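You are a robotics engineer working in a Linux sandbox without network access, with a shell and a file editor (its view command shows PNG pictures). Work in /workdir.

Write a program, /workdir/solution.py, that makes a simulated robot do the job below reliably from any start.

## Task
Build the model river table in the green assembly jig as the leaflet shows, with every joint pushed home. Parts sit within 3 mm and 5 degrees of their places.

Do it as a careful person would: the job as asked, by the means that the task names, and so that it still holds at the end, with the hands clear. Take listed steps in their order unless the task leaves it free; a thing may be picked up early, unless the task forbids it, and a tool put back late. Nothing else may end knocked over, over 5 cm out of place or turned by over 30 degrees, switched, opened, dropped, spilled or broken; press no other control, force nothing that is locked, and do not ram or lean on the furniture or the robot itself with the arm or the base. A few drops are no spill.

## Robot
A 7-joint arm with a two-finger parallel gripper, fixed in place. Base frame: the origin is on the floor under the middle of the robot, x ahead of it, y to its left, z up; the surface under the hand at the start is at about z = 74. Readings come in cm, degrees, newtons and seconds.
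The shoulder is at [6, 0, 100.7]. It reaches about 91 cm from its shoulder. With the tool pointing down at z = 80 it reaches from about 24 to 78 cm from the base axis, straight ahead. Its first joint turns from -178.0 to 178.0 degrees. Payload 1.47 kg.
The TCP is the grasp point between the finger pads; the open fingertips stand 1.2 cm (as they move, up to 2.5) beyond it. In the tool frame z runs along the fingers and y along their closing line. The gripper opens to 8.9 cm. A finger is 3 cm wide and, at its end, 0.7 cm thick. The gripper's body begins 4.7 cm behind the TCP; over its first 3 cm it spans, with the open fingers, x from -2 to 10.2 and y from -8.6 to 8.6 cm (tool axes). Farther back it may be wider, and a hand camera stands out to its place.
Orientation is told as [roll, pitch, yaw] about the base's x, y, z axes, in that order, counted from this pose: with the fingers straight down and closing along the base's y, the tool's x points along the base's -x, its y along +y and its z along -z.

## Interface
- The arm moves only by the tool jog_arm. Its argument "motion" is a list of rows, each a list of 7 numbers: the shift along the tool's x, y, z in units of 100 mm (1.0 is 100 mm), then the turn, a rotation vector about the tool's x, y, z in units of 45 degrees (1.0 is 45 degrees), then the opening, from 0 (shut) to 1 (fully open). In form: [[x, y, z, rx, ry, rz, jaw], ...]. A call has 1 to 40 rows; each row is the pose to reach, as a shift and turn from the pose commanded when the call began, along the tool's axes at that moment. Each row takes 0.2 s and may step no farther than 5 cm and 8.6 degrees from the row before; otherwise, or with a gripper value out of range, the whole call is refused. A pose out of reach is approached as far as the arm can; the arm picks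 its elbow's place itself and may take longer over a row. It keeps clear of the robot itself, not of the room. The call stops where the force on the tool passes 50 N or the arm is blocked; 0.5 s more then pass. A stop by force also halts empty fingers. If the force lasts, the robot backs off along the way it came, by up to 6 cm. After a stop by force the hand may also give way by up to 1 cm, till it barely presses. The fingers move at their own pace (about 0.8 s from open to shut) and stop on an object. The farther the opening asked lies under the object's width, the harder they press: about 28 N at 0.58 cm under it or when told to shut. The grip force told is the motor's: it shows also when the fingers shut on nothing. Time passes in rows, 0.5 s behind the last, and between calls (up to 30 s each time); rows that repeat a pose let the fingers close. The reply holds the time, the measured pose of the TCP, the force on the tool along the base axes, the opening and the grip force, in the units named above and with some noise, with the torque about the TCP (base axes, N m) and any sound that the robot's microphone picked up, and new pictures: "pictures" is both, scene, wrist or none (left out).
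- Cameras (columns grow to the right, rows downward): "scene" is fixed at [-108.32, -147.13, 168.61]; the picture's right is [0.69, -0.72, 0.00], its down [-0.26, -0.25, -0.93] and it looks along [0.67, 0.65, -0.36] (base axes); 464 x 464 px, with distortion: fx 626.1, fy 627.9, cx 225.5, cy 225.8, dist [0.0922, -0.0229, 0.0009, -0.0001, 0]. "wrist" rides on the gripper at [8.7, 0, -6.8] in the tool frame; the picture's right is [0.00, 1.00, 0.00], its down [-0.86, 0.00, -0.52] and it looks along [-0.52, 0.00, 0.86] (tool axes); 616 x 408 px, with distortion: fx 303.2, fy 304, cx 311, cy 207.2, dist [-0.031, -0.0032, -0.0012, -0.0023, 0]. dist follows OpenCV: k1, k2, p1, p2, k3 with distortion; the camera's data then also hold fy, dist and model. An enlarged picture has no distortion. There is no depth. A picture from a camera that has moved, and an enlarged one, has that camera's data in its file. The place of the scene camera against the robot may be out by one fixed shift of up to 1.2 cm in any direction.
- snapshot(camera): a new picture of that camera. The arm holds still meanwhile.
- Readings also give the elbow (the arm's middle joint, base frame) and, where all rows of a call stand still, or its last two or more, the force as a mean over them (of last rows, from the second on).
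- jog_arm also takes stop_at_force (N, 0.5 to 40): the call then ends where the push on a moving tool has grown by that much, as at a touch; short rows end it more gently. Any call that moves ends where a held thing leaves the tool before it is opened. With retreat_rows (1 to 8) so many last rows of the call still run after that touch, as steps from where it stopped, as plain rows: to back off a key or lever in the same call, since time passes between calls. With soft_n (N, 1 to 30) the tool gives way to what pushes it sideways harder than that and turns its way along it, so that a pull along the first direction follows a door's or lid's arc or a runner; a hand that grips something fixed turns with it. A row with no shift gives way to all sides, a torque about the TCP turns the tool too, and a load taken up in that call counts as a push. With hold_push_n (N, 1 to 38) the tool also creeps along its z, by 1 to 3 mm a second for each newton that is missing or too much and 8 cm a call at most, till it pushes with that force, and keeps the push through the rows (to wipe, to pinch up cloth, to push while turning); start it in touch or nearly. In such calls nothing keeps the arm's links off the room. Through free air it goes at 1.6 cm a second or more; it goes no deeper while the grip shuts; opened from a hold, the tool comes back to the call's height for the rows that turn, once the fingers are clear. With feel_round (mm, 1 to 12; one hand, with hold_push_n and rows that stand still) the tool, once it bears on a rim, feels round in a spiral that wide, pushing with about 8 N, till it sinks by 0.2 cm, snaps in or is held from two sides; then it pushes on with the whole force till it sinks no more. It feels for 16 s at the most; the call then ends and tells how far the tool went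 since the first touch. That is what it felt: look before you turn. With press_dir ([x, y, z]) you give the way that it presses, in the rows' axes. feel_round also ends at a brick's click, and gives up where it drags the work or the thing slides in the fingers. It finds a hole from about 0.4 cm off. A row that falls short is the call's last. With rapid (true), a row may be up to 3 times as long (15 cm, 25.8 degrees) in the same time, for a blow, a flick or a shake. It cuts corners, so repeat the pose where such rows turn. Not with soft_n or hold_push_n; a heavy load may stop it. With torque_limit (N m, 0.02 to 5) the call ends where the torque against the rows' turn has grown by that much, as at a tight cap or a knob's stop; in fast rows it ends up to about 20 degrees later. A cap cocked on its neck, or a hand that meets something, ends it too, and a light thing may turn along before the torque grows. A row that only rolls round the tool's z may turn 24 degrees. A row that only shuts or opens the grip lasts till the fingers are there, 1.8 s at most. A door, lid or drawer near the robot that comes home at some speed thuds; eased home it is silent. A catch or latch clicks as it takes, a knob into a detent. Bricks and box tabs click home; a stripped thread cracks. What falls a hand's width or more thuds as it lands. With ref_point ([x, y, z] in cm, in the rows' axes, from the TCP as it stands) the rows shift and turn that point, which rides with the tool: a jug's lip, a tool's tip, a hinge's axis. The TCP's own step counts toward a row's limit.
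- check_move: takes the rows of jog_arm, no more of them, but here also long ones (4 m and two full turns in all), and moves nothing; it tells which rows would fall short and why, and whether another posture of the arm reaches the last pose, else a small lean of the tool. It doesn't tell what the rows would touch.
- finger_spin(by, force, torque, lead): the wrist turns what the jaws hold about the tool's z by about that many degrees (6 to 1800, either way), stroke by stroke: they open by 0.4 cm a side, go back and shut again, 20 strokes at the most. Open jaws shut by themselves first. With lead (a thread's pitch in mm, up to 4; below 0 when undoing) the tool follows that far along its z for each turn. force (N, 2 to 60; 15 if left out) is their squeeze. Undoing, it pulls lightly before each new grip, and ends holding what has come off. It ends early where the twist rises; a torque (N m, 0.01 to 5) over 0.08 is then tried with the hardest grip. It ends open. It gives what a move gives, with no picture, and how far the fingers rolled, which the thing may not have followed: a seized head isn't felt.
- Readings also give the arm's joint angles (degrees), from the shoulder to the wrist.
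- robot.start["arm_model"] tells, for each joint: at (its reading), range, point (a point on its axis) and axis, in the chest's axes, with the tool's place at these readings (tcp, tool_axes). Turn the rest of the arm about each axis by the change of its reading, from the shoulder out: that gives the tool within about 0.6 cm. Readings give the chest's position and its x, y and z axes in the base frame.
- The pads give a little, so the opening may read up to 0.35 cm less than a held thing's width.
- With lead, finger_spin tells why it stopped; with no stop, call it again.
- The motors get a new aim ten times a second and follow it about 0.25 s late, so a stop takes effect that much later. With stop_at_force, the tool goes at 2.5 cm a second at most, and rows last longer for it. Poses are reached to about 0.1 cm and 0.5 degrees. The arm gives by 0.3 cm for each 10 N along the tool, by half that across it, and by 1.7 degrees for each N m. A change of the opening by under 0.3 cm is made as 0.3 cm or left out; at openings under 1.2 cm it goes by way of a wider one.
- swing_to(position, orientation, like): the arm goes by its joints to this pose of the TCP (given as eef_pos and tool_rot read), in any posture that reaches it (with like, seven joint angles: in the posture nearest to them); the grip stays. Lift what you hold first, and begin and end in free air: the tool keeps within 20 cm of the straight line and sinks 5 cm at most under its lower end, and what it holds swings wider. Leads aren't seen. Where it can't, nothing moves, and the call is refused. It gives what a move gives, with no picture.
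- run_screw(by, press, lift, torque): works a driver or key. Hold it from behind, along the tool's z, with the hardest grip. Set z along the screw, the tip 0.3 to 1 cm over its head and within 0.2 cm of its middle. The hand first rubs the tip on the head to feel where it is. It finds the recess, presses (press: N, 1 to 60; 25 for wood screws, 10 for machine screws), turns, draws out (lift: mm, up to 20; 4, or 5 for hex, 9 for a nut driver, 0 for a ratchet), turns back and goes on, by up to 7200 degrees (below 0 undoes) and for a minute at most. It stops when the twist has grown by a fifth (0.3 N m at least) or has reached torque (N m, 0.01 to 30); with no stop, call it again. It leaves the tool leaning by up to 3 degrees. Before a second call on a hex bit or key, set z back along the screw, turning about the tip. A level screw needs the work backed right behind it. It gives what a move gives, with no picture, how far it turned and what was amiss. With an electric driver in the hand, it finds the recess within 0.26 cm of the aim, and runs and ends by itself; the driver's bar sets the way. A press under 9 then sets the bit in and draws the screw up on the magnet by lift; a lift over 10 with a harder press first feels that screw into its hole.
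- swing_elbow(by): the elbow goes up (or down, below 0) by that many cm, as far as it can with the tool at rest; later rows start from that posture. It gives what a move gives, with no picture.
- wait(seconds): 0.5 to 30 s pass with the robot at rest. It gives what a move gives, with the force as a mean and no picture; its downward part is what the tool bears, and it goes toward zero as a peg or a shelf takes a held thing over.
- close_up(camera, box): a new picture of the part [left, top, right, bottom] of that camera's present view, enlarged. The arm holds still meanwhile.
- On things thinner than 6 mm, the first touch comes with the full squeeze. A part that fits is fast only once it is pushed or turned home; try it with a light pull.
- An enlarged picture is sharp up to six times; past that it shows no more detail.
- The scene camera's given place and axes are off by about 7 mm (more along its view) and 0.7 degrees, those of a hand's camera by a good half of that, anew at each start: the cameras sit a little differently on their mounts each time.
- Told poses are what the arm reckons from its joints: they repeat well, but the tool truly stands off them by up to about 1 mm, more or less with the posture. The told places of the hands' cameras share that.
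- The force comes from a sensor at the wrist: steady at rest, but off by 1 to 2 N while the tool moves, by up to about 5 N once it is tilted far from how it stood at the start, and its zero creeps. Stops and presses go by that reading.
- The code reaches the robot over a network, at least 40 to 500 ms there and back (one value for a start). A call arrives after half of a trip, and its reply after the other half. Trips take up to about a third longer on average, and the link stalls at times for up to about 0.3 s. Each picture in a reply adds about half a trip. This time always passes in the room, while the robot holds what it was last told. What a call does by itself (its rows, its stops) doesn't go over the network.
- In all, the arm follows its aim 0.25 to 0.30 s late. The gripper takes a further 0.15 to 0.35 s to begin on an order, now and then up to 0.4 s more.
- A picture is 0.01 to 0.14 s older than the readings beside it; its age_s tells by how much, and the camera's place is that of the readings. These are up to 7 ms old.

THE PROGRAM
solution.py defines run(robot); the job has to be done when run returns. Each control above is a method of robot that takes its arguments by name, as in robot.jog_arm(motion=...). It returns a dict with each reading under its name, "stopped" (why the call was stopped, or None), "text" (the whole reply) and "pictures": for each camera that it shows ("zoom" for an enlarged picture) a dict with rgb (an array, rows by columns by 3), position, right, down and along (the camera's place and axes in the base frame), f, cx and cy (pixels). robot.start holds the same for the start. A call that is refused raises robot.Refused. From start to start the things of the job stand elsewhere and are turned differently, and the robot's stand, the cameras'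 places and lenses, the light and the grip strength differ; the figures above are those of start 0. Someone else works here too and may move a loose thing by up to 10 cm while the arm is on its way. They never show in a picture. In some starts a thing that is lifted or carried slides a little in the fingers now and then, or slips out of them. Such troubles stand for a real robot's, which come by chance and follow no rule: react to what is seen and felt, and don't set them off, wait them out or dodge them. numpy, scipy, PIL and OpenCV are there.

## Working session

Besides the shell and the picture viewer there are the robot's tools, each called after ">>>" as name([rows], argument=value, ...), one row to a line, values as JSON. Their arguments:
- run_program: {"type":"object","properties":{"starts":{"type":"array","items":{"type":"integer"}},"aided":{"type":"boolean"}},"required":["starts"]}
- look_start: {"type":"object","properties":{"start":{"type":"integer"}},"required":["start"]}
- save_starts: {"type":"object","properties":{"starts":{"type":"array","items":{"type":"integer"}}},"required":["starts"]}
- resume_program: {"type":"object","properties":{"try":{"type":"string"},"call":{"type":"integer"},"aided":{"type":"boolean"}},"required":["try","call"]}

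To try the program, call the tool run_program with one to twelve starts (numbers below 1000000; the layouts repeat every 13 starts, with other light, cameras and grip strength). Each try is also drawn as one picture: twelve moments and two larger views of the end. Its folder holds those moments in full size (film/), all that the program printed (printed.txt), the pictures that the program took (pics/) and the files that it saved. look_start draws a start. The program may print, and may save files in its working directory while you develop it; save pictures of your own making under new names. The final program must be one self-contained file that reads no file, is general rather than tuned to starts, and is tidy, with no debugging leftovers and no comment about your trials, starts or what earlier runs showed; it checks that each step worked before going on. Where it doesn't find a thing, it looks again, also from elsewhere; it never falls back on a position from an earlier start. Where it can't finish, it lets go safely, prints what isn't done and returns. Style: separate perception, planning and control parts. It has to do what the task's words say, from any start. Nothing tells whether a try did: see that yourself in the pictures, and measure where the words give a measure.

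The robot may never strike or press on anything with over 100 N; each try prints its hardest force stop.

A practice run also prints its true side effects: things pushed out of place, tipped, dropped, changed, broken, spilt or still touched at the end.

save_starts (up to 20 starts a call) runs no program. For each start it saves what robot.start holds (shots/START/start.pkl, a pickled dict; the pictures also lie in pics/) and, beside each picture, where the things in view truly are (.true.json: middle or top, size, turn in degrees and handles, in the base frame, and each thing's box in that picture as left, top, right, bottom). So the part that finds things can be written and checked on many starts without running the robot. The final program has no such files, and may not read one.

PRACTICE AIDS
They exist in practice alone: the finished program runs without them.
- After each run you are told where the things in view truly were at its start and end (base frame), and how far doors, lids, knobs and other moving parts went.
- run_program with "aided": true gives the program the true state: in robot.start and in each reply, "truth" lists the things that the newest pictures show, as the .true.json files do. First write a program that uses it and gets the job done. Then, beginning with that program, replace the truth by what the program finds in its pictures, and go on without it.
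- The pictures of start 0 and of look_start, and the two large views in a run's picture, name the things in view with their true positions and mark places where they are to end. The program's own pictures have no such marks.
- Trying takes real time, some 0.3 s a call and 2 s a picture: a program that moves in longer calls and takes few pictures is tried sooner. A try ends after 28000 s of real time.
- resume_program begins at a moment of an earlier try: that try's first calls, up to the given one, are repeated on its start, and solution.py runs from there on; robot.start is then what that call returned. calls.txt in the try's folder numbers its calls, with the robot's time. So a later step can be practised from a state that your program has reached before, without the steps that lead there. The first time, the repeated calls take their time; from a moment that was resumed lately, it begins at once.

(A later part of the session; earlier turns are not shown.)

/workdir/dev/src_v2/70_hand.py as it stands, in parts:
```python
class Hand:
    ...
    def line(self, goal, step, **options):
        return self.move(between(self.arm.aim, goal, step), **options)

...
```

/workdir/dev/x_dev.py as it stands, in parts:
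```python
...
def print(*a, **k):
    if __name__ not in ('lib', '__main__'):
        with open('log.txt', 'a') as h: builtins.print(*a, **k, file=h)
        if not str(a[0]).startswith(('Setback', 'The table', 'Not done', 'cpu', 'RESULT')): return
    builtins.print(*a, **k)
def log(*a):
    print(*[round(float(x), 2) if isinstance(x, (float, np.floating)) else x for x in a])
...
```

```bash
cd /workdir; sed -n 1,200p src/45_plan.py
```

```text
@dataclass(frozen=True, eq=False)
class Step:
    """One part's place in the jig's frame: x to the right, y away from the robot."""
    kind: Kind
    seat: np.ndarray
    support: Kind               # what it is joined to
    joints: list                # where, in its own frame
    pads: list                  # points of its top on which it can be pressed home
    entry: float                # the height over its seat at which it meets its support
    overtravel: float = 0.2     # how far it is sent past its seat, to push it home
    push: float = 8.0           # with this force at the most
    spread: float = 0.0         # how far outward it is drawn once it is down, to leave the wedges something to pull in

    @property
    def hover(self):
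        """The height over its seat to which the part is carried."""
        return self.entry + (3.0 if self.kind is LEG else 2.0)


def leaflet_steps():
    def pair(kind, seat, *rest, **more):
        return [Step(kind, turn(z=half) @ seat, *rest, **more) for half in (0, 180)]

    def across(height):
        return shift(TRESTLE, 0, height) @ turn(z=90)

    def ends(x, z=0.0, y=0.0):
        return [(-x, y, z), (x, y, z)]
    return (pair(FOOT, across(0.0), JIG, ends(6), ends(3.2, 2.6), 0.6)
            + [Step(RAIL, shift(z=0.5), FOOT, ends(TRESTLE, 0.7), ends(TRESTLE, 2.05), 2.1)]
            + pair(LEG, across(1.25), FOOT, ends(2.1, 1.35), ends(2.1, 11.38), 1.35, spread=0.22)
            + [Step(STRETCHER, shift(-0.01, 0, 5.55), LEG, ends(TRESTLE), ends(5.5, 2.2), 7.05, spread=0.07)]
            + pair(WEDGE, shift(10.6, 0, 4.75) @ turn(y=3.4), STRETCHER, ends(0.5, 3.0), [(0, 0, 5.2)], 3.0, overtravel=-0.18, push=4.0)
            + pair(BEARER, across(11.1), LEG, ends(2.1), ends(2.1, 1.6), 1.5, spread=0.06)
            + pair(WALNUT, shift(0, DOWEL, 12.7), BEARER, ends(TRESTLE), ends(TRESTLE, 1.6, -2.4), 1.6, overtravel=0.05, push=4.0)
            + [Step(RIVER, shift(z=12.7), WALNUT, ends(10, y=2.5) + ends(10, y=-2.5), ends(TRESTLE, 1.6), 1.6, overtravel=0.0)])


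class World:
    """What is known of the things on the bench."""
    BEARS = {FOOT: RAIL, RAIL: LEG, LEG: STRETCHER, STRETCHER: WEDGE, BEARER: WALNUT}
    lean = 0.0                  # of the trestle about the jig's x; one walnut half alone tips it in its feet

    def __init__(self):
        self.steps = leaflet_steps()
        self.things = []
        self.jig = None
        self.room = Boxes.spanning([[(-200, -200, 0), (200, 200, BENCH - 0.15)]])
        self.clutter = Boxes.spanning([])
        self.area = None        # the outline within which the bench is known to be
        self.back = None        # how far behind the jig's middle it is known to go on

    def parts(self):
        return [thing for thing in self.things if any(step.kind is thing.kind for step in self.steps)]

    def loose(self, kind):
        return [thing for thing in self.things if thing.kind is kind and thing.seat is None]

    def fitted(self, *kinds):
        """The fitted parts, or those of these kinds, in the leaflet's order."""
        return [thing for step in self.steps for thing in self.things if thing.step is step and thing.kind in (kinds or [thing.kind])]

    def open_steps(self):
        return [step for step in self.steps if all(thing.step is not step for thing in self.things)]

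    def others(self, *left_out):
        return [thing for thing in self.things if thing not in left_out and not thing.lost]

    def obstacles(self, *left_out):
        return Boxes.joined([self.room] + [thing.boxes.grown(0.5 * (thing.kind is LEAFLET)) for thing in self.others(*left_out)])

    def without(self, things):
        world = copy.copy(self)
        world.things = [thing for thing in self.things if thing not in things]
        return world

    def next_step(self):
        """The leaflet's next step; of the legs, the farther goes in first, so that none is carried over the other."""
        steps = self.open_steps()
        legs = [step for step in steps if step.kind is LEG and steps[0].kind is LEG]
        return max(legs, key=lambda step: np.linalg.norm(self.seats(step)[0][:3, 3] - self.loose(LEG)[0].middle), default=steps[0])

    def last_step(self, kind):
        return [step for step in self.open_steps() if step.kind is kind][-1]

    def before_fitting(self, thing):
        """The world as it will be if this part is the last of its kind to be fitted."""
        world, steps = self.without([]), self.open_steps()
        for step in steps[:steps.index(self.last_step(thing.kind))]:
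            part, seat = next(other for other in world.loose(step.kind) if other is not thing), self.seats(step)[0]
            world.things[world.things.index(part)] = Thing(step.kind, seat, step, seat)
        return world

    def put(self, thing, pose):
        """A lost thing has been found; what stood in the slotted block has gone along with it."""
        if thing.kind is HOLDER:
            ends = [on_bench(HOLDER, turn(z=heading(pose[:3, 0]) + half), carry(pose, HOLDER.shape.centre)) for half in (0, 180)]
            pose = min(ends, key=lambda end: difference(thing.pose, end)[1])
            for part in self.loose(LEG) + self.loose(WEDGE):
                if part.boxes.gap_to(thing.boxes) < -0.5:
                    part.pose, part.lost = pose @ invert(thing.pose) @ part.pose, False
        thing.pose, thing.lost = pose, False

    def loosen(self, thing):
        """A fitted part has left its seat: it is loose again, and so are the parts that went on after it."""
        fitted = self.fitted()
        for other in fitted[fitted.index(thing):]:
            if other is thing or other.kind is not thing.kind:
                other.step = other.seat = None

    def is_pinned(self, thing):
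        """Whether all the parts that rest on a fitted one are home, which they couldn't be if it weren't."""
        kind = self.BEARS.get(thing.kind)
        return kind is not None and not self.loose(kind) and all(is_home(other) or self.is_pinned(other) for other in self.fitted(kind))

    def find_seated(self):
        """A loose part that already sits in the seat of a step that is due, with that step and seat."""
        steps = self.open_steps()
        for step in (step for step in steps if step.kind is steps[0].kind):
            for thing, seat in itertools.product(self.loose(step.kind), self.seats(step)):
                if is_home(Thing(thing.kind, thing.pose, step, seat)):
                    return thing, step, seat
        return None

    def blocking(self, step):
        """The loose parts that lie where the step's part is to go."""
        seated = step.kind.shape.boxes.at(self.seats(step)[0])
        return [thing for thing in self.parts() if thing.seat is None and thing.boxes.gap_to(seated) < 0]

    def likely_poses(self, thing):
        """Where a lost thing was last, and the empty slots and seats into which it may have dropped."""
        poses = [thing.pose] + [self.seats(step)[0] for step in self.open_steps() if step.kind is thing.kind]
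        poses += [part.pose for holder in self.loose(HOLDER) for part in slotted(holder) if part.kind is thing.kind]
        return [pose for pose in poses if not any(other.kind is thing.kind and alike(thing.kind, pose, other.pose, 1.0, 18) for other in self.others(thing))]

    def set_bounds(self):
        """The bench is there between the things; behind the last of them may be a wall."""
        corners = np.concatenate([thing.boxes.corners() for thing in self.others()])
        self.area = ConvexHull(corners[:, :2]).equations
        self.back = carry(invert(self.jig.pose), corners)[:, 1].max() + 2
        self.room = Boxes.joined([self.room, Boxes.spanning([[(-200, self.back, -1), (200, self.back + 50, 150)]]).at(self.jig.pose)])

    def on_bench(self, points, margin=0.0):
        return (points[..., :2] @ self.area[:, :2].T + self.area[:, 2] < margin).all(-1)

    def worth_searching(self, points):
        """Where a lost thing may be: not far from the others, before the wall, and high up only near the jig."""
        local = carry(invert(self.jig.pose), points)
        high = (local[..., 2] > 11) & (np.linalg.norm(local[..., :2], axis=-1) > 20)
        return self.on_bench(points, 11) & (local[..., 1] < self.back) & ~high

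    def frame(self, step):
        """The jig's frame, tipped with the trestle if the step's part goes along with that."""
        pivot = shift(0, -np.sign(self.lean), 1)
        return self.jig.pose @ pivot @ turn(x=0 if step.kind in (FOOT, RAIL) else self.lean) @ invert(pivot)

    def set_lean(self, lean):
        frames = [(thing, self.frame(thing.step)) for thing in self.fitted()]
        self.lean = lean
        for thing, before in frames:
            change = self.frame(thing.step) @ invert(before)
            thing.pose, thing.seat = change @ thing.pose, change @ thing.seat

    def seats(self, step):
        """The poses in which the step's part sits right."""
        return [self.frame(step) @ step.seat @ turn(z=half) for half in (0, 180)[:1 + step.kind.symmetric]]

    def displaced(self, kind, points):
        """Where these points of the drawing are, on the nearest fitted things of that kind."""
        fitted = [thing for thing in self.things if thing.kind is kind and thing.seat is not None]
        nearest = [min(fitted, key=lambda thing: np.linalg.norm(thing.middle - point)) for point in points]
        return np.array([carry(thing.pose @ invert(thing.seat), point) for thing, point in zip(nearest, points)])

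    def outward(self, step):
        """The direction from the jig's middle to the end at which the step's part goes."""
        return self.jig.pose[:3, 0] * np.sign(step.seat[0, 3])

    def target(self, step, seat, height=0.0):
        """The pose this high over the seat, shifted and turned on the level to suit where the supports are."""
        lift = shift(*self.frame(step)[:3, 2] * height)
        drawn = carry(lift @ self.frame(step) @ step.seat, step.joints)
        actual = self.displaced(step.support, drawn)
        if step.kind is WEDGE:
            actual += np.outer((self.displaced(LEG, drawn) - actual) @ self.outward(step), self.outward(step))
        a, b = (points[:, :2] - points[:, :2].mean(0) for points in (drawn, actual))
        angle = heading([(a * b).sum(), (a[:, 0] * b[:, 1] - a[:, 1] * b[:, 0]).sum()])
        return shift(*actual.mean(0)[:2]) @ turn(z=angle) @ shift(*-drawn.mean(0)[:2]) @ lift @ seat

    def way_in(self, step, seat, lowest):
        """The part's poses from over its joint down to the height `lowest`."""
        return [self.target(step, seat, height) for height in (step.entry + 1.0, step.entry + 0.35, lowest)]


def misfit(thing):
    """How far a fitted part is from its seat: sideways at its middle, in height at its highest joint, and in angle."""
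    joints = carry(thing.pose, thing.step.joints) - carry(thing.seat, thing.step.joints)
    return (np.linalg.norm((thing.middle - carry(thing.seat, thing.kind.shape.centre))[:2]), joints[:, 2].max(),
            difference(thing.seat, thing.pose)[1])
```

```bash
cd /workdir; sed -n '/==== step 6/,/\[c5/p' runs/043_start74/log.txt | cut -c1-150 | head -32; cat > dev/wtab.py <<'E'
import re,glob,sys,numpy as np
from scipy.spatial.transform import Rotation as R
f=lambda s:np.array(s.replace(',',' ').split(),float)
rows=[]
for r in sorted(sum((glob.glob(f'/workdir/runs/{p}_*') for p in sys.argv[1:]),[])):
    L=open(r+'/log.txt').read().split('==== ')
    for blk in L:
        if not re.match(r'step [67] wedge',blk) or 'wedge down True' not in blk: continue
        ov=re.findall(r'wedge over (\S+) \S+ \[(.*?)\].*?wedge down (\w+) \[(.*?)\]',blk,re.S)
        ins=re.findall(r'inspect wedge \[(.*?)\]',blk)
        if not ins: continue
        o,a,_,b=ov[-1]; a,b=f(a),f(b)
        tilt=lambda v:np.degrees(R.from_rotvec(v[3:],degrees=True).as_matrix()[0,2])*np.sign(v[0])
        side=lambda v:np.degrees(R.from_rotvec(v[3:],degrees=True).as_matrix()[1,2])
        floors=[abs(f(x[3])[0]) for x in ov[:-1] if 5.4<f(x[3])[2]<5.8]
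        z=f(ins[0])[2]
        rows.append((z,f"{r[-11:]} {blk[5]} n{len(ov)} out {float(o):5.2f} tipx {abs(a[0]):.2f}->{abs(b[0]):.2f} z {b[2]:.2f} tilt {tilt(a):.1f}->{tilt(b):.1f} side {side(b):4.1f} y {b[1]:5.2f} floors {floors} first {z:.2f} then {[float(f(i)[2]) for i in ins[1:4]]}"))
for _,s in sorted(rows): print(s.replace('np.float64',''))
E
python3 dev/wtab.py 041 043
```

```text
==== step 6 wedge t 568.1
[k31] sight wedge [ 0.11  0.04  0.    0.03 -0.07 -0.07] 0.96 0.9
at grip wedge 0.0 2.3 True [ 0.03  0.01 -0.04  0.04 -0.14  0.03] 0.83 0.32 [0.02 0.08 0.   0.88 0.05 0.22]
shut 0.67 0.7 28.7 [0.4, 0.4, -0.3]
[k32] hold [-0.02  0.01 -0.01 -0.01 -0.02 -0.02] 0.81 0.78
[k33] hold [-0.01 -0.   -0.    0.01 -0.02  0.02] 0.9 0.89
slot [0.08 0.03 0.1 ] 0.92 0.88
trim [0.02]
wedge over -0.19 0 [ 10.49   0.02   8.28   5.25   0.08 179.82] [0.4, 0.7, -0.2]
stopped: stopped in row 21: the force on the tool changed by as much as was asked; the commanded pose now lies on the row's line, as far along as the 
wedge down False [ 10.52   0.07   5.55   5.24   0.08 179.82] [0.5, 1.0, 0.5]
[k34] hold [-0.01 -0.    0.    0.   -0.01  0.01] 0.91 0.89
slot [0.05 0.02 0.09] 0.92 0.9
trim [0.04 0.02]
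wedge over -0.15 0 [ 10.52   0.     8.27   5.12   1.18 179.83] [0.5, 0.6, 0.3]
stopped: stopped in row 21: the force on the tool changed by as much as was asked; the commanded pose now lies on the row's line, as far along as the 
wedge down False [ 10.54   0.06   5.55   5.11   1.18 179.83] [0.7, 0.8, 0.2]
[k35] hold [-0.    0.    0.   -0.01 -0.01  0.01] 0.9 0.9
slot [0.02 0.01 0.07] 0.96 0.93
trim [0.03 0.03 0.05 0.04 0.05 0.06 0.08 0.03 0.05 0.07 0.04 0.05 0.05]
wedge over -0.12 0 [  10.61    0.      8.27   -5.91   -0.25 -179.82] [0.6, 0.6, -0.3]
wedge down True [  10.66    0.01    5.19   -5.44    0.22 -179.85] [0.5, 0.8, -0.3]
doubt wedge [-0.06 -0.   -0.43 -0.38  0.02 -1.7 ] 0.64 0.23 21.5 [0.06 0.02 0.03 0.57 1.57 1.64]
[k36] inspect wedge [ 0.11 -0.02 -0.17  0.4   0.77  0.36] 0.48 0.21 44.0 0.03
[c518]
043_start74 6 n3 out -0.12 tipx 10.61->10.66 z 5.19 tilt 3.8->3.5 side -0.1 y  0.01 floors [(10.52), (10.54)] first -0.17 then [-0.43]
041_start65 7 n2 out -0.15 tipx 10.56->10.61 z 5.28 tilt 2.9->2.9 side  0.1 y  0.11 floors [(10.49)] first -0.16 then [0.45, -0.13, 0.1]
043_start81 7 n4 out -0.08 tipx 10.56->10.60 z 5.29 tilt 3.5->3.5 side -0.2 y -0.01 floors [(10.53), (10.55)] first -0.13 then [0.23, -0.15, 0.15]
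041_start63 7 n3 out -0.11 tipx 10.50->10.51 z 5.23 tilt 3.8->3.8 side -0.2 y  0.05 floors [] first -0.02 then [0.39, -0.04, 0.07]
041_start69 6 n2 out -0.15 tipx 10.41->10.44 z 5.32 tilt 3.4->3.4 side  0.1 y -0.04 floors [(10.4)] first 0.03 then [0.04]
043_start82 6 n1 out -0.19 tipx 10.53->10.50 z 5.24 tilt 3.0->3.0 side -0.3 y  0.03 floors [] first 0.14 then [0.14]
043_start78 7 n3 out -0.12 tipx 10.56->10.54 z 5.27 tilt 3.1->3.1 side -0.6 y -0.07 floors [(10.49), (10.51)] first 0.15 then [-0.02, 0.39, -0.05]
041_start72 7 n2 out -0.15 tipx 10.52->10.53 z 5.25 tilt 3.1->3.1 side  0.0 y -0.01 floors [(10.53)] first 0.16 then [0.07, 0.23, 0.07]
043_start80 6 n1 out -0.19 tipx 10.47->10.51 z 5.25 tilt 3.3->3.3 side -0.2 y  0.04 floors [] first 0.19 then [0.12]
041_start67 7 n4 out -0.08 tipx 10.60->10.63 z 5.28 tilt 3.1->3.1 side -0.2 y  0.17 floors [(10.55), (10.54)] first 0.20 then [0.06, 0.29, 0.02]
041_start69 7 n3 out -0.11 tipx 10.58->10.57 z 5.27 tilt 3.3->3.3 side  0.0 y  0.02 floors [(10.49)] first 0.22 then [0.06, -0.21, 0.04]
043_start77 7 n4 out -0.12 tipx 10.56->10.57 z 5.21 tilt 3.6->3.6 side  0.1 y  0.07 floors [(10.54), (10.52)] first 0.22 then [0.12, 0.33, 0.1]
041_start66 7 n3 out -0.12 tipx 10.55->10.58 z 5.27 tilt 3.5->3.5 side -0.1 y -0.05 floors [(10.52), (10.5)] first 0.23 then [-0.03, 0.33, -0.04]
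041_start70 7 n1 out -0.19 tipx 10.51->10.50 z 5.23 tilt 3.7->3.7 side -0.3 y -0.01 floors [] first 0.24 then [-0.01, 0.38, -0.06]
043_start63 7 n5 out -0.04 tipx 10.62->10.60 z 5.25 tilt 3.7->3.7 side  0.4 y -0.03 floors [(10.51), (10.51), (10.52)] first 0.24 then [0.13, 0.28, 0.07]
043_start76 7 n3 out -0.12 tipx 10.56->10.57 z 5.30 tilt 3.1->3.1 side -0.0 y -0.01 floors [(10.5), (10.54)] first 0.24 then [0.11, 0.33, 0.08]
043_start81 6 n2 out -0.15 tipx 10.51->10.51 z 5.21 tilt 2.8->2.8 side -0.1 y  0.03 floors [(10.42)] first 0.24 then [0.25]
043_start79 6 n7 out  0.03 tipx 10.74->10.73 z 5.32 tilt 3.3->3.3 side  0.3 y  0.07 floors [(10.53), (10.58), (10.64), (10.67), (10.73)] first 0.28 then [0.24]
041_start71 7 n4 out -0.08 tipx 10.56->10.59 z 5.24 tilt 3.6->3.6 side  0.7 y -0.06 floors [(10.53), (10.52), (10.55)] first 0.35 then [0.11, 0.33, 0.0]
043_start62 6 n8 out  0.06 tipx 10.67->10.72 z 5.21 tilt 3.9->3.8 side  0.1 y -0.10 floors [(10.54), (10.54), (10.58), (10.62), (10.62), (10.65), (10.67)] first 0.36 then [0.32]
043_start63 6 n5 out -0.05 tipx 10.62->10.66 z 5.25 tilt 3.7->3.7 side -0.0 y  0.15 floors [(10.45), (10.54), (10.56), (10.61)] first 0.36 then [0.39]
043_start80 7 n4 out -0.08 tipx 10.62->10.62 z 5.30 tilt 3.4->3.4 side  0.6 y -0.00 floors [(10.54), (10.51), (10.58)] first 0.36 then [0.09, 0.05, 0.05]
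041_start70 6 n1 out -0.19 tipx 10.53->10.55 z 5.23 tilt 3.3->3.3 side -0.2 y -0.03 floors [] first 0.37 then [0.39]
043_start75 6 n5 out -0.05 tipx 10.64->10.64 z 5.23 tilt 3.5->3.5 side -0.6 y  0.06 floors [(10.54), (10.51), (10.57), (10.56)] first 0.37 then [0.33]
043_start76 6 n4 out -0.08 tipx 10.62->10.66 z 5.20 tilt 3.8->3.8 side -0.0 y  0.00 floors [(10.52), (10.55), (10.59)] first 0.37 then [0.36]
041_start62 7 n4 out -0.08 tipx 10.61->10.62 z 5.18 tilt 3.2->3.2 side -0.5 y  0.18 floors [(10.51), (10.53), (10.59)] first 0.38 then [0.08, -0.05, 0.07]
043_start77 6 n5 out -0.05 tipx 10.68->10.68 z 5.24 tilt 3.2->3.2 side -0.3 y  0.12 floors [(10.54), (10.6), (10.58), (10.62)] first 0.38 then [0.42]
041_start62 6 n7 out  0.02 tipx 10.72->10.72 z 5.26 tilt 3.6->3.6 side -0.1 y  0.05 floors [(10.56), (10.56), (10.63), (10.67), (10.67), (10.69)] first 0.40 then [0.38]
041_start71 6 n4 out -0.08 tipx 10.62->10.60 z 5.24 tilt 3.5->3.5 side -0.1 y -0.01 floors [(10.5), (10.53), (10.55)] first 0.40 then [0.39]
043_start83 6 n1 out -0.19 tipx 10.52->10.56 z 5.24 tilt 3.0->3.0 side -0.1 y  0.02 floors [] first 0.40 then [0.41]
041_start64 6 n13 out  0.13 tipx 10.72->10.67 z 5.28 tilt 3.4->3.4 side -0.2 y  0.11 floors [(10.58), (10.56), (10.58), (10.59), (10.63), (10.61), (10.54), (10.63), (10.66)] first 0.41 then [0.34]
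041_start72 6 n4 out -0.08 tipx 10.62->10.66 z 5.25 tilt 3.5->3.5 side  0.5 y  0.08 floors [(10.52), (10.56), (10.61)] first 0.41 then [0.38]
041_start73 6 n5 out -0.08 tipx 10.65->10.65 z 5.26 tilt 3.8->3.8 side  0.4 y  0.10 floors [(10.5), (10.55), (10.6)] first 0.42 then [0.45]
041_start64 7 n3 out -0.12 tipx 10.57->10.57 z 5.30 tilt 3.2->3.2 side -0.2 y  0.03 floors [(10.46), (10.53)] first 0.43 then [-0.08, 0.16, -0.04]
041_start66 6 n5 out -0.05 tipx 10.71->10.66 z 5.29 tilt 3.2->3.2 side -0.2 y -0.20 floors [(10.52), (10.52), (10.57), (10.61)] first 0.43 then [0.4]
041_start67 6 n5 out -0.05 tipx 10.62->10.62 z 5.23 tilt 3.2->3.2 side  0.0 y  0.03 floors [(10.52), (10.51), (10.56), (10.59)] first 0.43 then [0.4]
041_start68 6 n6 out -0.01 tipx 10.68->10.72 z 5.31 tilt 3.5->3.5 side -0.3 y -0.08 floors [(10.52), (10.59), (10.57), (10.62), (10.65)] first 0.43 then [0.41]
043_start75 7 n2 out -0.15 tipx 10.55->10.57 z 5.28 tilt 3.4->3.4 side -0.4 y -0.00 floors [(10.53)] first 0.43 then [0.05, 0.27, -0.05]
043_start79 7 n3 out -0.12 tipx 10.55->10.59 z 5.27 tilt 3.9->3.9 side -0.1 y  0.15 floors [(10.51), (10.57)] first 0.43 then [0.08, 0.2, 0.05]
043_start78 6 n3 out -0.12 tipx 10.55->10.53 z 5.24 tilt 3.9->3.9 side -0.6 y  0.06 floors [(10.47), (10.52)] first 0.45 then [0.41]
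043_start62 7 n4 out -0.08 tipx 10.57->10.57 z 5.27 tilt 3.6->3.6 side  0.5 y  0.13 floors [(10.51), (10.53), (10.53)] first 0.46 then [0.08, 0.09, 0.07]
041_start63 6 n2 out -0.15 tipx 10.64->10.63 z 5.27 tilt 3.9->3.9 side  0.4 y  0.06 floors [] first 0.47 then [0.49]
041_start73 7 n4 out -0.08 tipx 10.66->10.61 z 5.24 tilt 3.7->3.7 side  0.3 y  0.20 floors [(10.48), (10.6), (10.62)] first 0.50 then [0.08, -0.39, -0.04]
041_start68 7 n10 out  0.14 tipx 10.84->10.73 z 5.31 tilt 3.2->3.2 side -0.4 y  0.12 floors [(10.55), (10.63), (10.7), (10.71), (10.73), (10.75)] first 0.51 then [-0.02, -0.13, -0.02]
043_start74 7 n2 out -0.15 tipx 10.59->10.54 z 5.26 tilt 3.5->3.5 side -0.5 y -0.11 floors [(10.5)] first 0.52 then [0.17, 0.07, -0.4]
041_start65 6 n2 out -0.15 tipx 10.46->10.49 z 5.28 tilt 3.6->3.6 side -0.4 y  0.03 floors [(10.44)] first 0.54 then [0.5]
043_start83 7 n5 out -0.04 tipx 10.61->10.59 z 5.30 tilt 3.3->3.3 side -0.5 y  0.04 floors [(10.45), (10.48), (10.56)] first 0.54 then [-0.08, -0.07, -0.12]
043_start82 7 n2 out -0.15 tipx 10.51->10.58 z 5.28 tilt 3.8->3.8 side  0.1 y  0.02 floors [(10.47)] first 0.55 then [0.05, 0.14, 0.02]
```

```bash
cd /workdir; grep -n -i -A12 "def wedge\|def stretcher\|def leg" src/10_models.py | head -80; sed -n 200,330p src/45_plan.py
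```

```text
142:def leg_shape():
143-    half = (block(1.4, 2.8, 0.6, 0, 1.35) + plate([(0.83, 4.3), (2.8, 4.3), (2.8, 9.8), (0.91, 9.8), (0.83, 9.72)], 0.6)
144-            + block(1.4, 2.8, 0.6, 9.8, 11.38, 0.05) + plate([(2.8, 5.4), (4.7, 9.1), (4.7, 9.8), (2.8, 9.8)], 0.6))
145-    spans = [[(0.83, -0.6, 4.3), (2.8, 0.6, 9.85)], [(2.8, -0.6, 6.2), (4.7, 0.6, 9.85)],
146-             [(1.4, -0.6, 9.85), (2.8, 0.6, 11.35)], [(1.4, -0.6, 0), (2.8, 0.6, 1.35)]]
147-    return Shape(block(-2.8, 2.8, 0.6, 1.35, 4.3) + mirrored(half),
148-                 [[(-2.8, -0.6, 1.35), (2.8, 0.6, 4.3)]] + mirrored(spans))
149-
150-
151:def stretcher_shape():
152-    end = strip(rectangle(8.87, 13.5, 0.8), rectangle(10.03, 11.15, 0.39), 0, 2.2, None, rectangle(10.05, 11.53, 0.39), 2.2)
153-    return Shape(block(-8.87, 8.87, 1.2, 0, 2.2) + mirrored(end),
154-                 [[(-8.87, -1.2, 0), (8.87, 1.2, 2.2)], [(-13.5, -0.8, 0), (13.5, 0.8, 2.2)]])
155-
156-
157:def wedge_shape():
158-    return Shape(plate([(-0.5, 0), (0.5, 0), (0.85, 5.2), (-0.85, 5.2)], 0.35),
159-                 [[(-0.85, -0.35, 0), (0.85, 0.35, 5.2)]], spacing=0.1)
160-
161-
162-def bearer_shape():
163-    half = frame((0, 6.8, 1.3), MORTISE, 0, 1.6, 0.06, open_end=True) + peg(DOWEL, 0.39, 1.6, 3.1)
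164-    rims = [((x, 0, z), radius) for x in (-DOWEL, DOWEL) for z, radius in ((3.1, 0.4), (3.2, 0.3))]
165-    pegs = mirrored([[(DOWEL - 0.4, -0.4, 1.6), (DOWEL + 0.4, 0.4, 3.2)]])
166-    return Shape(mirrored(half), [[(-6.8, -1.3, 0), (6.8, 1.3, 1.6)]] + pegs, rims)
167-
168-
169-def bank_spans(lower, upper):

def is_home(thing):
    """Whether a part is all the way down in its joint; the joint then holds it sideways more closely than the pictures measure."""
    distance, height, angle = misfit(thing)
    return distance < 0.55 and -0.8 < height < 0.25 and angle < 5


def shows_home(fit, thing):
    return fit.sound and is_home(Thing(thing.kind, fit.pose, thing.step, thing.seat))


def stands_proud(thing):
    """Whether a fitted part is in its joint, but not all the way down."""
    _, height, angle = misfit(thing)
    return 0.15 < height < thing.step.entry - 0.2 and angle < 12


def is_missing(fit):
    """Whether the pictures had a good view of a part's place and did not show it there."""
    return fit.seen > 8 and fit.support < 0.35


class Grip(NamedTuple):
    cost: float
    tool: np.ndarray                    # the tool's pose in the part's frame
    width: float
    settling: np.ndarray = np.eye(4)    # how the part moves, in its own frame, as the fingers shut

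    @property
    def shut(self):
        """The tool's pose in the part's frame once the part has settled."""
        return invert(self.settling) @ self.tool


def pinch(x, y, tip, width, yaw, lean=0.0):
    """The tool's pose with the fingers about (x, y), their lowest corner at the height `tip`."""
    raised = tip + 1.55 * abs(np.sin(np.radians(lean)))
    return shift(x, y, raised) @ turn(z=yaw) @ turn(y=lean) @ FINGERS_DOWN @ shift(z=-fingertip(width))


def bite(kind, tool, width):
    """How far a part reaches in between the pads, on the side where that is less; the tool's pose is in its frame."""
    points = carry(invert(tool), kind.shape.points)
    points = points[np.abs(points[:, 0]) < 1.5]
    return fingertip(width) - max(points[side * points[:, 1] > width / 2 - 0.5, 2].min(initial=9) for side in (-1, 1))


def walnut_span(x):
    """The middle and the width of a walnut half between the fingers at x."""
    width = 2.2 + DOWEL - 0.05 - RIVER_BANK(x + np.linspace(-1.5, 1.5, 7)).min()
    return 2.2 - width / 2, width


LEANS = (0, -8, 8, -15, 15, -22, 22)


def grips(kind):
    """The ways to hold a part for fitting it, the best first. At yaw 0 the camera is towards -x."""
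    found = []

    def add(places, tips, width, yaws, leans=(0,), y=0.0, cost=0):
        for (i, x), (j, tip), yaw, lean in itertools.product(enumerate(places), enumerate(tips), yaws, leans):
            along = x * np.sign(np.cos(np.radians(yaw))) if kind.symmetric else x
            found.append(Grip(cost + i + j + abs(lean) / 5, pinch(along, y, tip, width, yaw, lean), width))
    if kind is FOOT:
        add((0, -2, 2), (0.4, 1.1), 2.6, (0, 180), LEANS)
    elif kind is RAIL:
        add((-3.5, -2, 0, 2, 3.5), (0.5, 1.05), 1.6, (0, 180))
    elif kind is LEG:
        add((0,), (7.1, 8.0), 1.2, (0, 180), LEANS)
        add((0,), (9.98,), 5.6, (90, 270), (0, -8, 8, -14, 14), cost=8)
    elif kind is STRETCHER:
        add((-2.5, 0, 2.5), (0.6, 1.05), 2.4, (0, 180))
    elif kind is WEDGE:
        add((-1.05, 1.05), (3.6,), 0.7, (0, 180), (0, -8, 8, -15, 15))
    elif kind is BEARER:
        add((0, -2, 2), (0.25, 0.6), 2.6, (0, 180), LEANS)
    elif kind is WALNUT:
        for x, cost in ((2.8, 0), (-6.0, 2)):
            middle, width = walnut_span(x)
            add((x,), (0.25, 0.6), width, (180, 0), LEANS, y=middle, cost=cost)
    elif kind is RIVER:
        add((0,), (0.7, 1.03), 4.26, (11, 191))
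    return sorted(found, key=lambda grip: grip.cost)


def release_height(step, tool, width):
    """How far over its seat a part has to be let go, because the fingers can't follow it."""
    return 1.75 - (tool[2, 3] - fingertip(width)) if step.kind is RIVER else 0.0


class Handle(NamedTuple):
    """A box between two opposite faces of a part; the frame's y runs across them."""
    frame: np.ndarray
    size: tuple


def handles(kind):
    def bar(places, width, height, y=0.0):
        frames = [shift(x, y, height / 2) for x in places]
        return [handle for frame in frames for handle in (Handle(frame, (1.6, width, height)), Handle(frame @ turn(x=90), (1.6, height, width)))]
    if kind is FOOT:
        return bar((-2.2, 2.2), 2.6, 2.6) + [Handle(shift(x, 0, height / 2), (1.6, 2.6, height)) for x, height in ((0, 2.6), (-4.4, 2.2), (4.4, 2.2))]
    if kind is RAIL:
        return bar((0, -3.5, 3.5, -6.5, 6.5), 1.6, 2.05)
    if kind is STRETCHER:
        return bar((0, -3.5, 3.5, -7, 7), 2.4, 2.2)
    if kind is BEARER:
        return bar((0, -2.5, 2.5), 2.6, 1.6) + [Handle(shift(x, 0, 0.8), (1.6, 2.6, 1.6)) for x in (-5, 5)]
    if kind is WALNUT:
        return [handle for x in (2.8, -6, 6) for handle in bar((x,), walnut_span(x)[1], 1.6, walnut_span(x)[0])]
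    if kind is RIVER:
        return [Handle(turn(z=11) @ frame, size) for frame, size in bar((0,), 4.26, 1.6)]
    if kind is LEG:
        return ([Handle(shift(z=z) @ turn(z=90), (1.2, 5.6, 1.55)) for z in (10.6, 3.6, 2.0)]
                + [Handle(shift(x, 0, z) @ turn(z=90), (1.2, 1.4, 1.55)) for x in (-2.1, 2.1) for z in (10.6, 11.5, -0.3)]
                + [Handle(shift(x, 0, 8.8), (2.4, 1.2, 2.0)) for x in (-3.1, 3.1)] + [Handle(shift(z=2.8), (5.6, 1.2, 3.0))])
    return ([Handle(shift(z=z) @ turn(z=90), (0.7, 1 + 0.135 * z, 1.6)) for z in (3.9, 2.6, 0.9)]
            + [Handle(shift(z=3.9), (1.52, 0.7, 2.6)), Handle(shift(z=2.6) @ turn(x=90), (1.0, 5.2, 0.7))])


# The attitudes in which a part stands on the bench, each with the number of times that it has to be
# taken and tipped over by a quarter turn to get it upright. A long part goes by way of standing on end.
LONG_RESTS = [(0, turn()), (1, turn(y=90)), (1, turn(y=-90)), (2, turn(x=90)), (2, turn(x=-90)), (2, turn(x=180))]
TALL_RESTS = {kind: [(0, turn()), (1, turn(x=90)), (1, turn(x=-90)), (1, turn(y=90 - taper)), (1, turn(y=taper - 90))]
              for kind, taper in ((LEG, 11.8), (WEDGE, 3.85))}


def rests(kind, tool):
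    """The rests in which a part can be set down, with the tool at this pose in its frame; the best first."""
    return [(tips, attitude) for tips, attitude in TALL_RESTS.get(kind, LONG_RESTS) if attitude[2] @ tool[:, 2] < -0.6]
```

View /workdir/runs/043_start74/film.png

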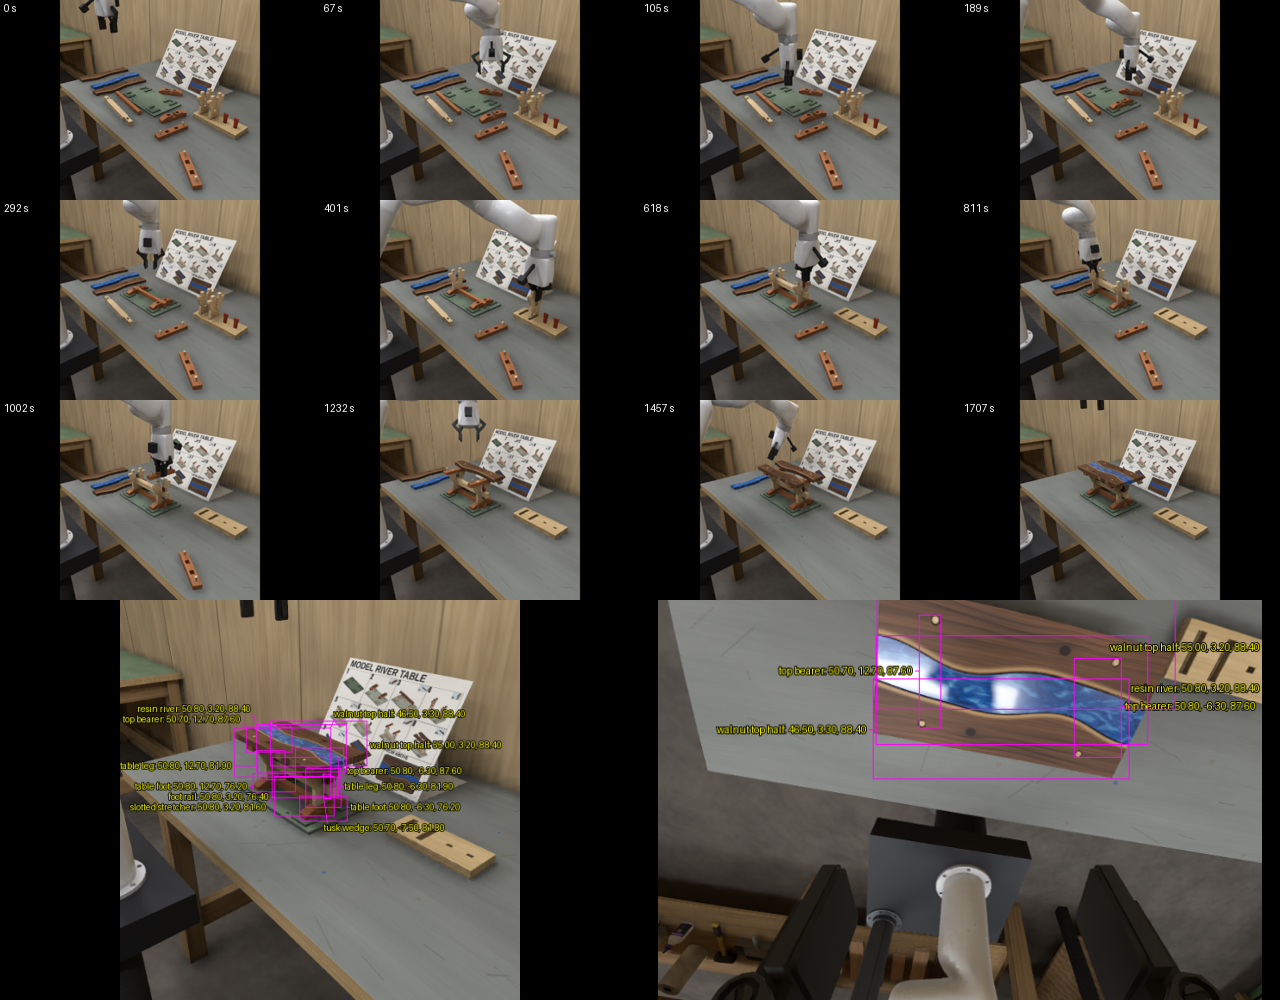

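```bash
cd /workdir; ls start0 start0/pics; cat start0/pics/000_scene.json | head -c 1500; ls runs/043_start74/film; ls; cat dev/x_leaf.py | head -30
```

```text
start0:
pics

start0/pics:
000_scene.json
000_scene.png
000_wrist.json
000_wrist.png
{"position": [-108.32, -147.13, 168.61], "right": [0.693, -0.7209, 0.0], "down": [-0.2608, -0.2508, -0.9322], "along": [0.6721, 0.6461, -0.3618], "f": 626.1, "cx": 225.5, "cy": 225.8, "fy": 627.9, "dist": [0.0922, -0.0229, 0.0009, -0.0001, 0], "model": "radial", "age_s": 0.036}00_0s.png
01_67s.png
02_105s.png
03_189s.png
04_292s.png
05_401s.png
06_618s.png
07_811s.png
08_1002s.png
09_1232s.png
10_1457s.png
11_1707s.png
dev
pics
runs
shots
solution.py
src
src_039
start0
def run(robot):
    job=Job(robot); sc=job.scout; w=job.world
    sc.survey()
    leaf=[t for t in w.things if t.kind is LEAFLET][0]
    board=leaf.pose@turn(x=-26.8)
    h=heading(leaf.pose[:3,1]); n=0
    for x,z in ((-5,13.3),(5,13.3),(15,13.3),(-15,4.5),(-2.5,4.5)):
        p=carry(board,(x,0,z))
        for dist,pitch in ((15,-32),(18,-32),(18,-20),(22,-20),(26,-15)):
            if sc.visit(view_pose(p,dist,h,pitch)):
                wide=sc.eye.look(); n+=1; print(n,dist,pitch)
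                cv2.imwrite(f'w{n}.png',wide.rgb[::-1,::-1,::-1])
                for j,(dx,dz,f) in enumerate(((0,0,1.6),(0,0,2.6),(2,-0.7,5),(-1.8,1,5))):
                    s=sc.eye.enlarge(wide,wide.project(carry(board,(x+dx,0,z+dz)))[0],f*dist/15)
                    cv2.imwrite(f'z{n}_{j}.png',s.rgb[::-1,::-1,::-1])
                break
```

```bash
cd /workdir; ls runs/*/z*_*.png 2>/dev/null | head -30; grep -l -i "leaf" dev/t*.py dev/*.txt; ls -t dev/t*.py | head -30 | tr '\n' ' '; cat dev/tw.py | head -50
```

```text
runs/018_start11/z1_0.png
runs/018_start11/z1_1.png
runs/018_start11/z1_2.png
runs/018_start11/z1_3.png
runs/018_start11/z2_0.png
runs/018_start11/z2_1.png
runs/018_start11/z2_2.png
runs/018_start11/z2_3.png
runs/018_start11/z3_0.png
runs/018_start11/z3_1.png
runs/018_start11/z3_2.png
runs/018_start11/z3_3.png
dev/t12.py
dev/t13.py
dev/t15.py
dev/t17.py
dev/t19.py
dev/t21.py
dev/t32.py
dev/t43.py
dev/t51.py
dev/t55.py
dev/t7.py
dev/t8.py
dev/t70.py dev/t62.py dev/tflip.py dev/t57.py dev/th3.py dev/th2.py dev/th.py dev/tw.py dev/thover.py dev/t.py dev/t56.py dev/t55.py dev/t54.py dev/t53.py dev/t52.py dev/t51.py dev/t50.py dev/t43.py dev/t42.py dev/t41.py dev/t40.py dev/t33.py dev/t32.py dev/t31.py dev/t30.py dev/t28.py dev/t29.py dev/t27.py dev/t26.py dev/t25.py import glob,re,collections,numpy as np
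D=collections.defaultdict(list)
for r in sorted(glob.glob('/workdir/runs/03[89]_*')+glob.glob('/workdir/runs/040_*')):
    L=open(r+'/log.txt').read()
    names={int(f.split('/')[-1][1:4]):f.split('_')[-1][:-4] for f in glob.glob(r+'/k*_hold_*')}
    for k,s,w in re.findall(r'\[k(\d+)\] hold \[.*?\] ([\d.]+) ([\d.-]+)',L):
        if int(k) in names: D[names[int(k)]].append((float(s),float(w)))
for n,v in D.items():
    v=np.array(v); print(n,len(v),np.percentile(v[:,0],[2,10,25,50]).round(2),np.percentile(v[:,1],[2,10,25,50]).round(2),(v[:,1]<0.45).sum())
```

```bash
cd /workdir; python3 - <<'E'
import cv2,numpy as np
ims=[cv2.imread(f'runs/018_start11/z{n}_{j}.png') for n in (1,2,3) for j in (0,1,2,3)]
cv2.imwrite('dev/a.png',cv2.resize(np.vstack([np.hstack(ims[i*4:i*4+4]) for i in range(3)]),None,fx=0.75,fy=0.75,interpolation=cv2.INTER_AREA))
E
cat dev/t32.py | head -50
```

```text
from surv import *
import collections
D=collections.defaultdict(list)
sets=[]
for s in range(12):
    w=true_world(s)[0]; sh=survey_shots(s)[0]; sets.append((w,sh,bench_tint(sh[0])))
for run in '029_start4 024_start1 024_start2 025_start3 026_start7'.split():
    first,sh=run_shots(run); sets.append((true_world(int(run.split('start')[1]))[0],sh,bench_tint(first)))
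for w,shots,tint in sets:
    for t in w.things:
        if t.kind in (LEG,WEDGE,LEAFLET): continue
        top={FOOT:2.6,RAIL:2.05,STRETCHER:2.2,BEARER:1.6,WALNUT:1.6,RIVER:1.6,JIG:0,HOLDER:2}[t.kind]
        xs={FOOT:[-3.3,3.3,-4.5,4.5],RAIL:[-8,-4,0,4,8],STRETCHER:[-6,-3,0,3,6],BEARER:[-3.8,0,3.8],WALNUT:[-12,-6,0,6,12],RIVER:[-1,0,1],JIG:[-3,0,3],HOLDER:[-9,0,5,9]}[t.kind]
        P=carry(t.pose,[(x,0,top) for x in xs])
        for sh in nearest_shots(shots,t.middle,2):
            v=sh.sees(P)
            if v.sum()>1: D[t.kind.material].append(np.median(sample(sh.colours(),sh.project(P[v])[0][None])[0][:,:2]-tint,axis=0))
for m,v in D.items():
    v=np.array(v); print(m,TINTS[m],len(v),np.percentile(v[:,0],[0,5,50,95,100]),np.percentile(v[:,1],[0,5,50,95,100]))
```

View /workdir/dev/a.png

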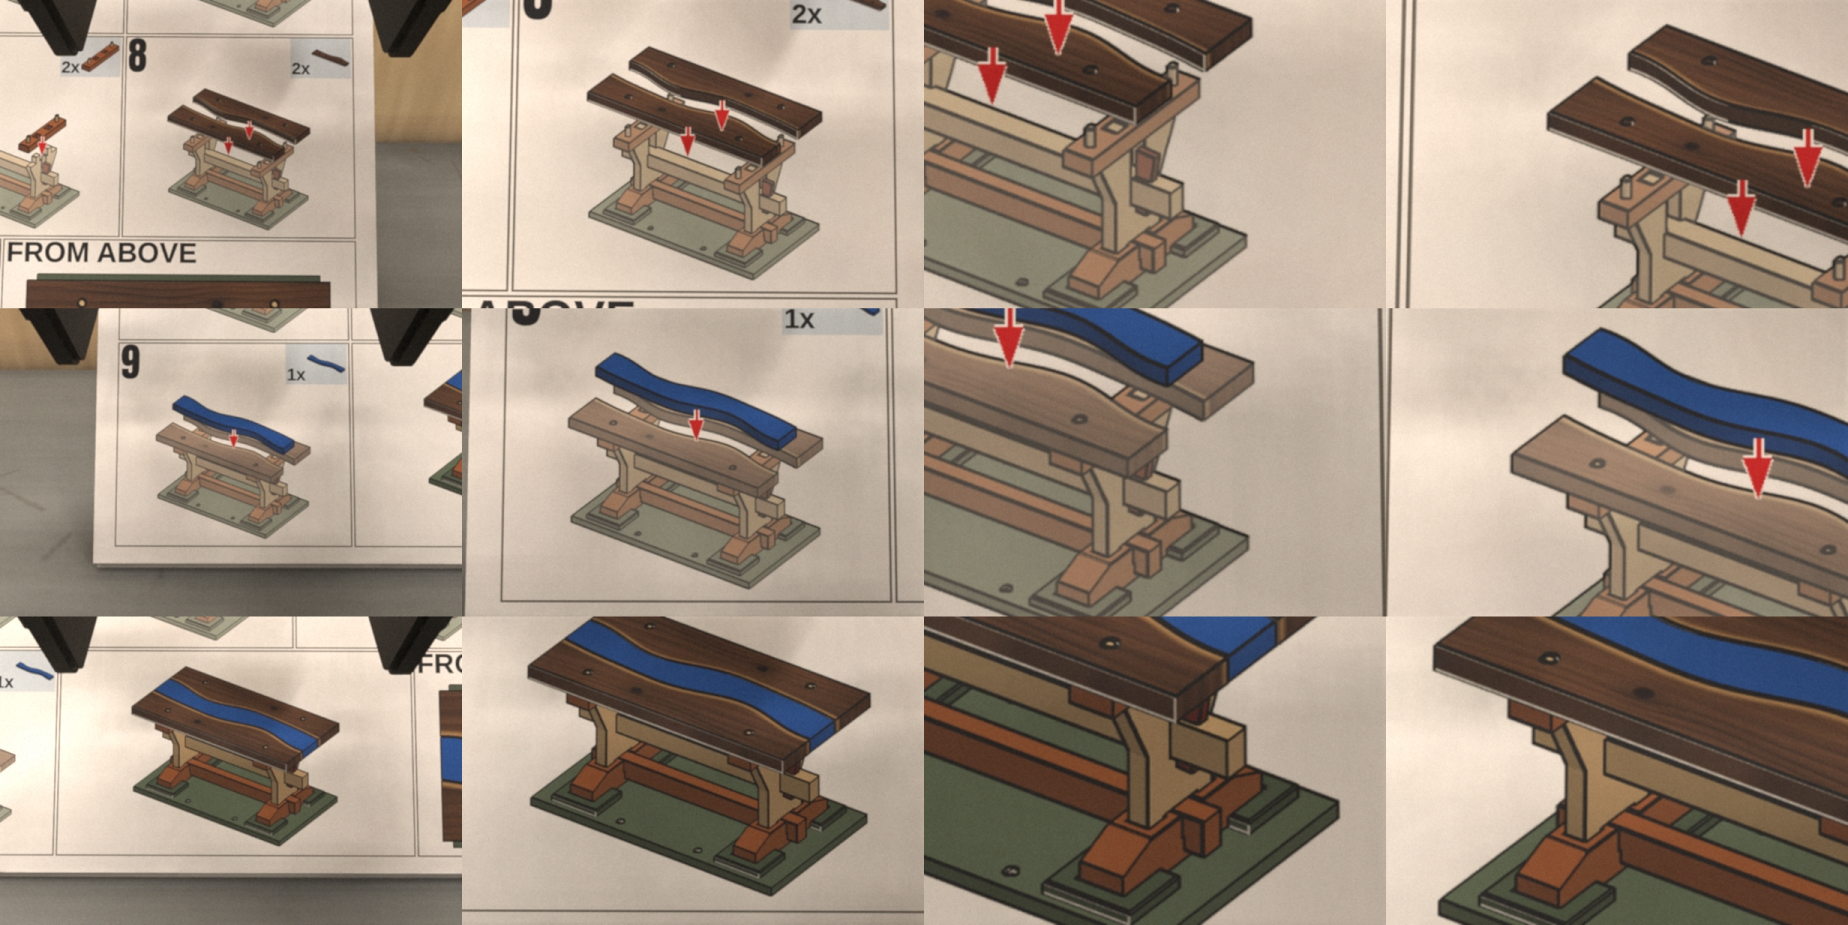

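```bash
cd /workdir; python3 - <<'E'
import cv2,numpy as np
im=cv2.imread('runs/018_start11/z1_2.png')[60:408,150:460]
im=cv2.resize(im,None,fx=3.5,fy=3.5,interpolation=cv2.INTER_CUBIC)
for x in range(150,460,20):
    cv2.putText(im,str(x),(int((x-150+.5)*3.5),12),0,0.4,(255,0,0)); cv2.line(im,(int((x-150+.5)*3.5),0),(int((x-150+.5)*3.5),20),(255,0,0))
for y in range(60,408,20):
    cv2.putText(im,str(y),(0,int((y-60+.5)*3.5)),0,0.4,(255,0,0)); cv2.line(im,(0,int((y-60+.5)*3.5)),(30,int((y-60+.5)*3.5)),(255,0,0))
cv2.imwrite('dev/a.png',im)
E
```

```text
(no output)
```

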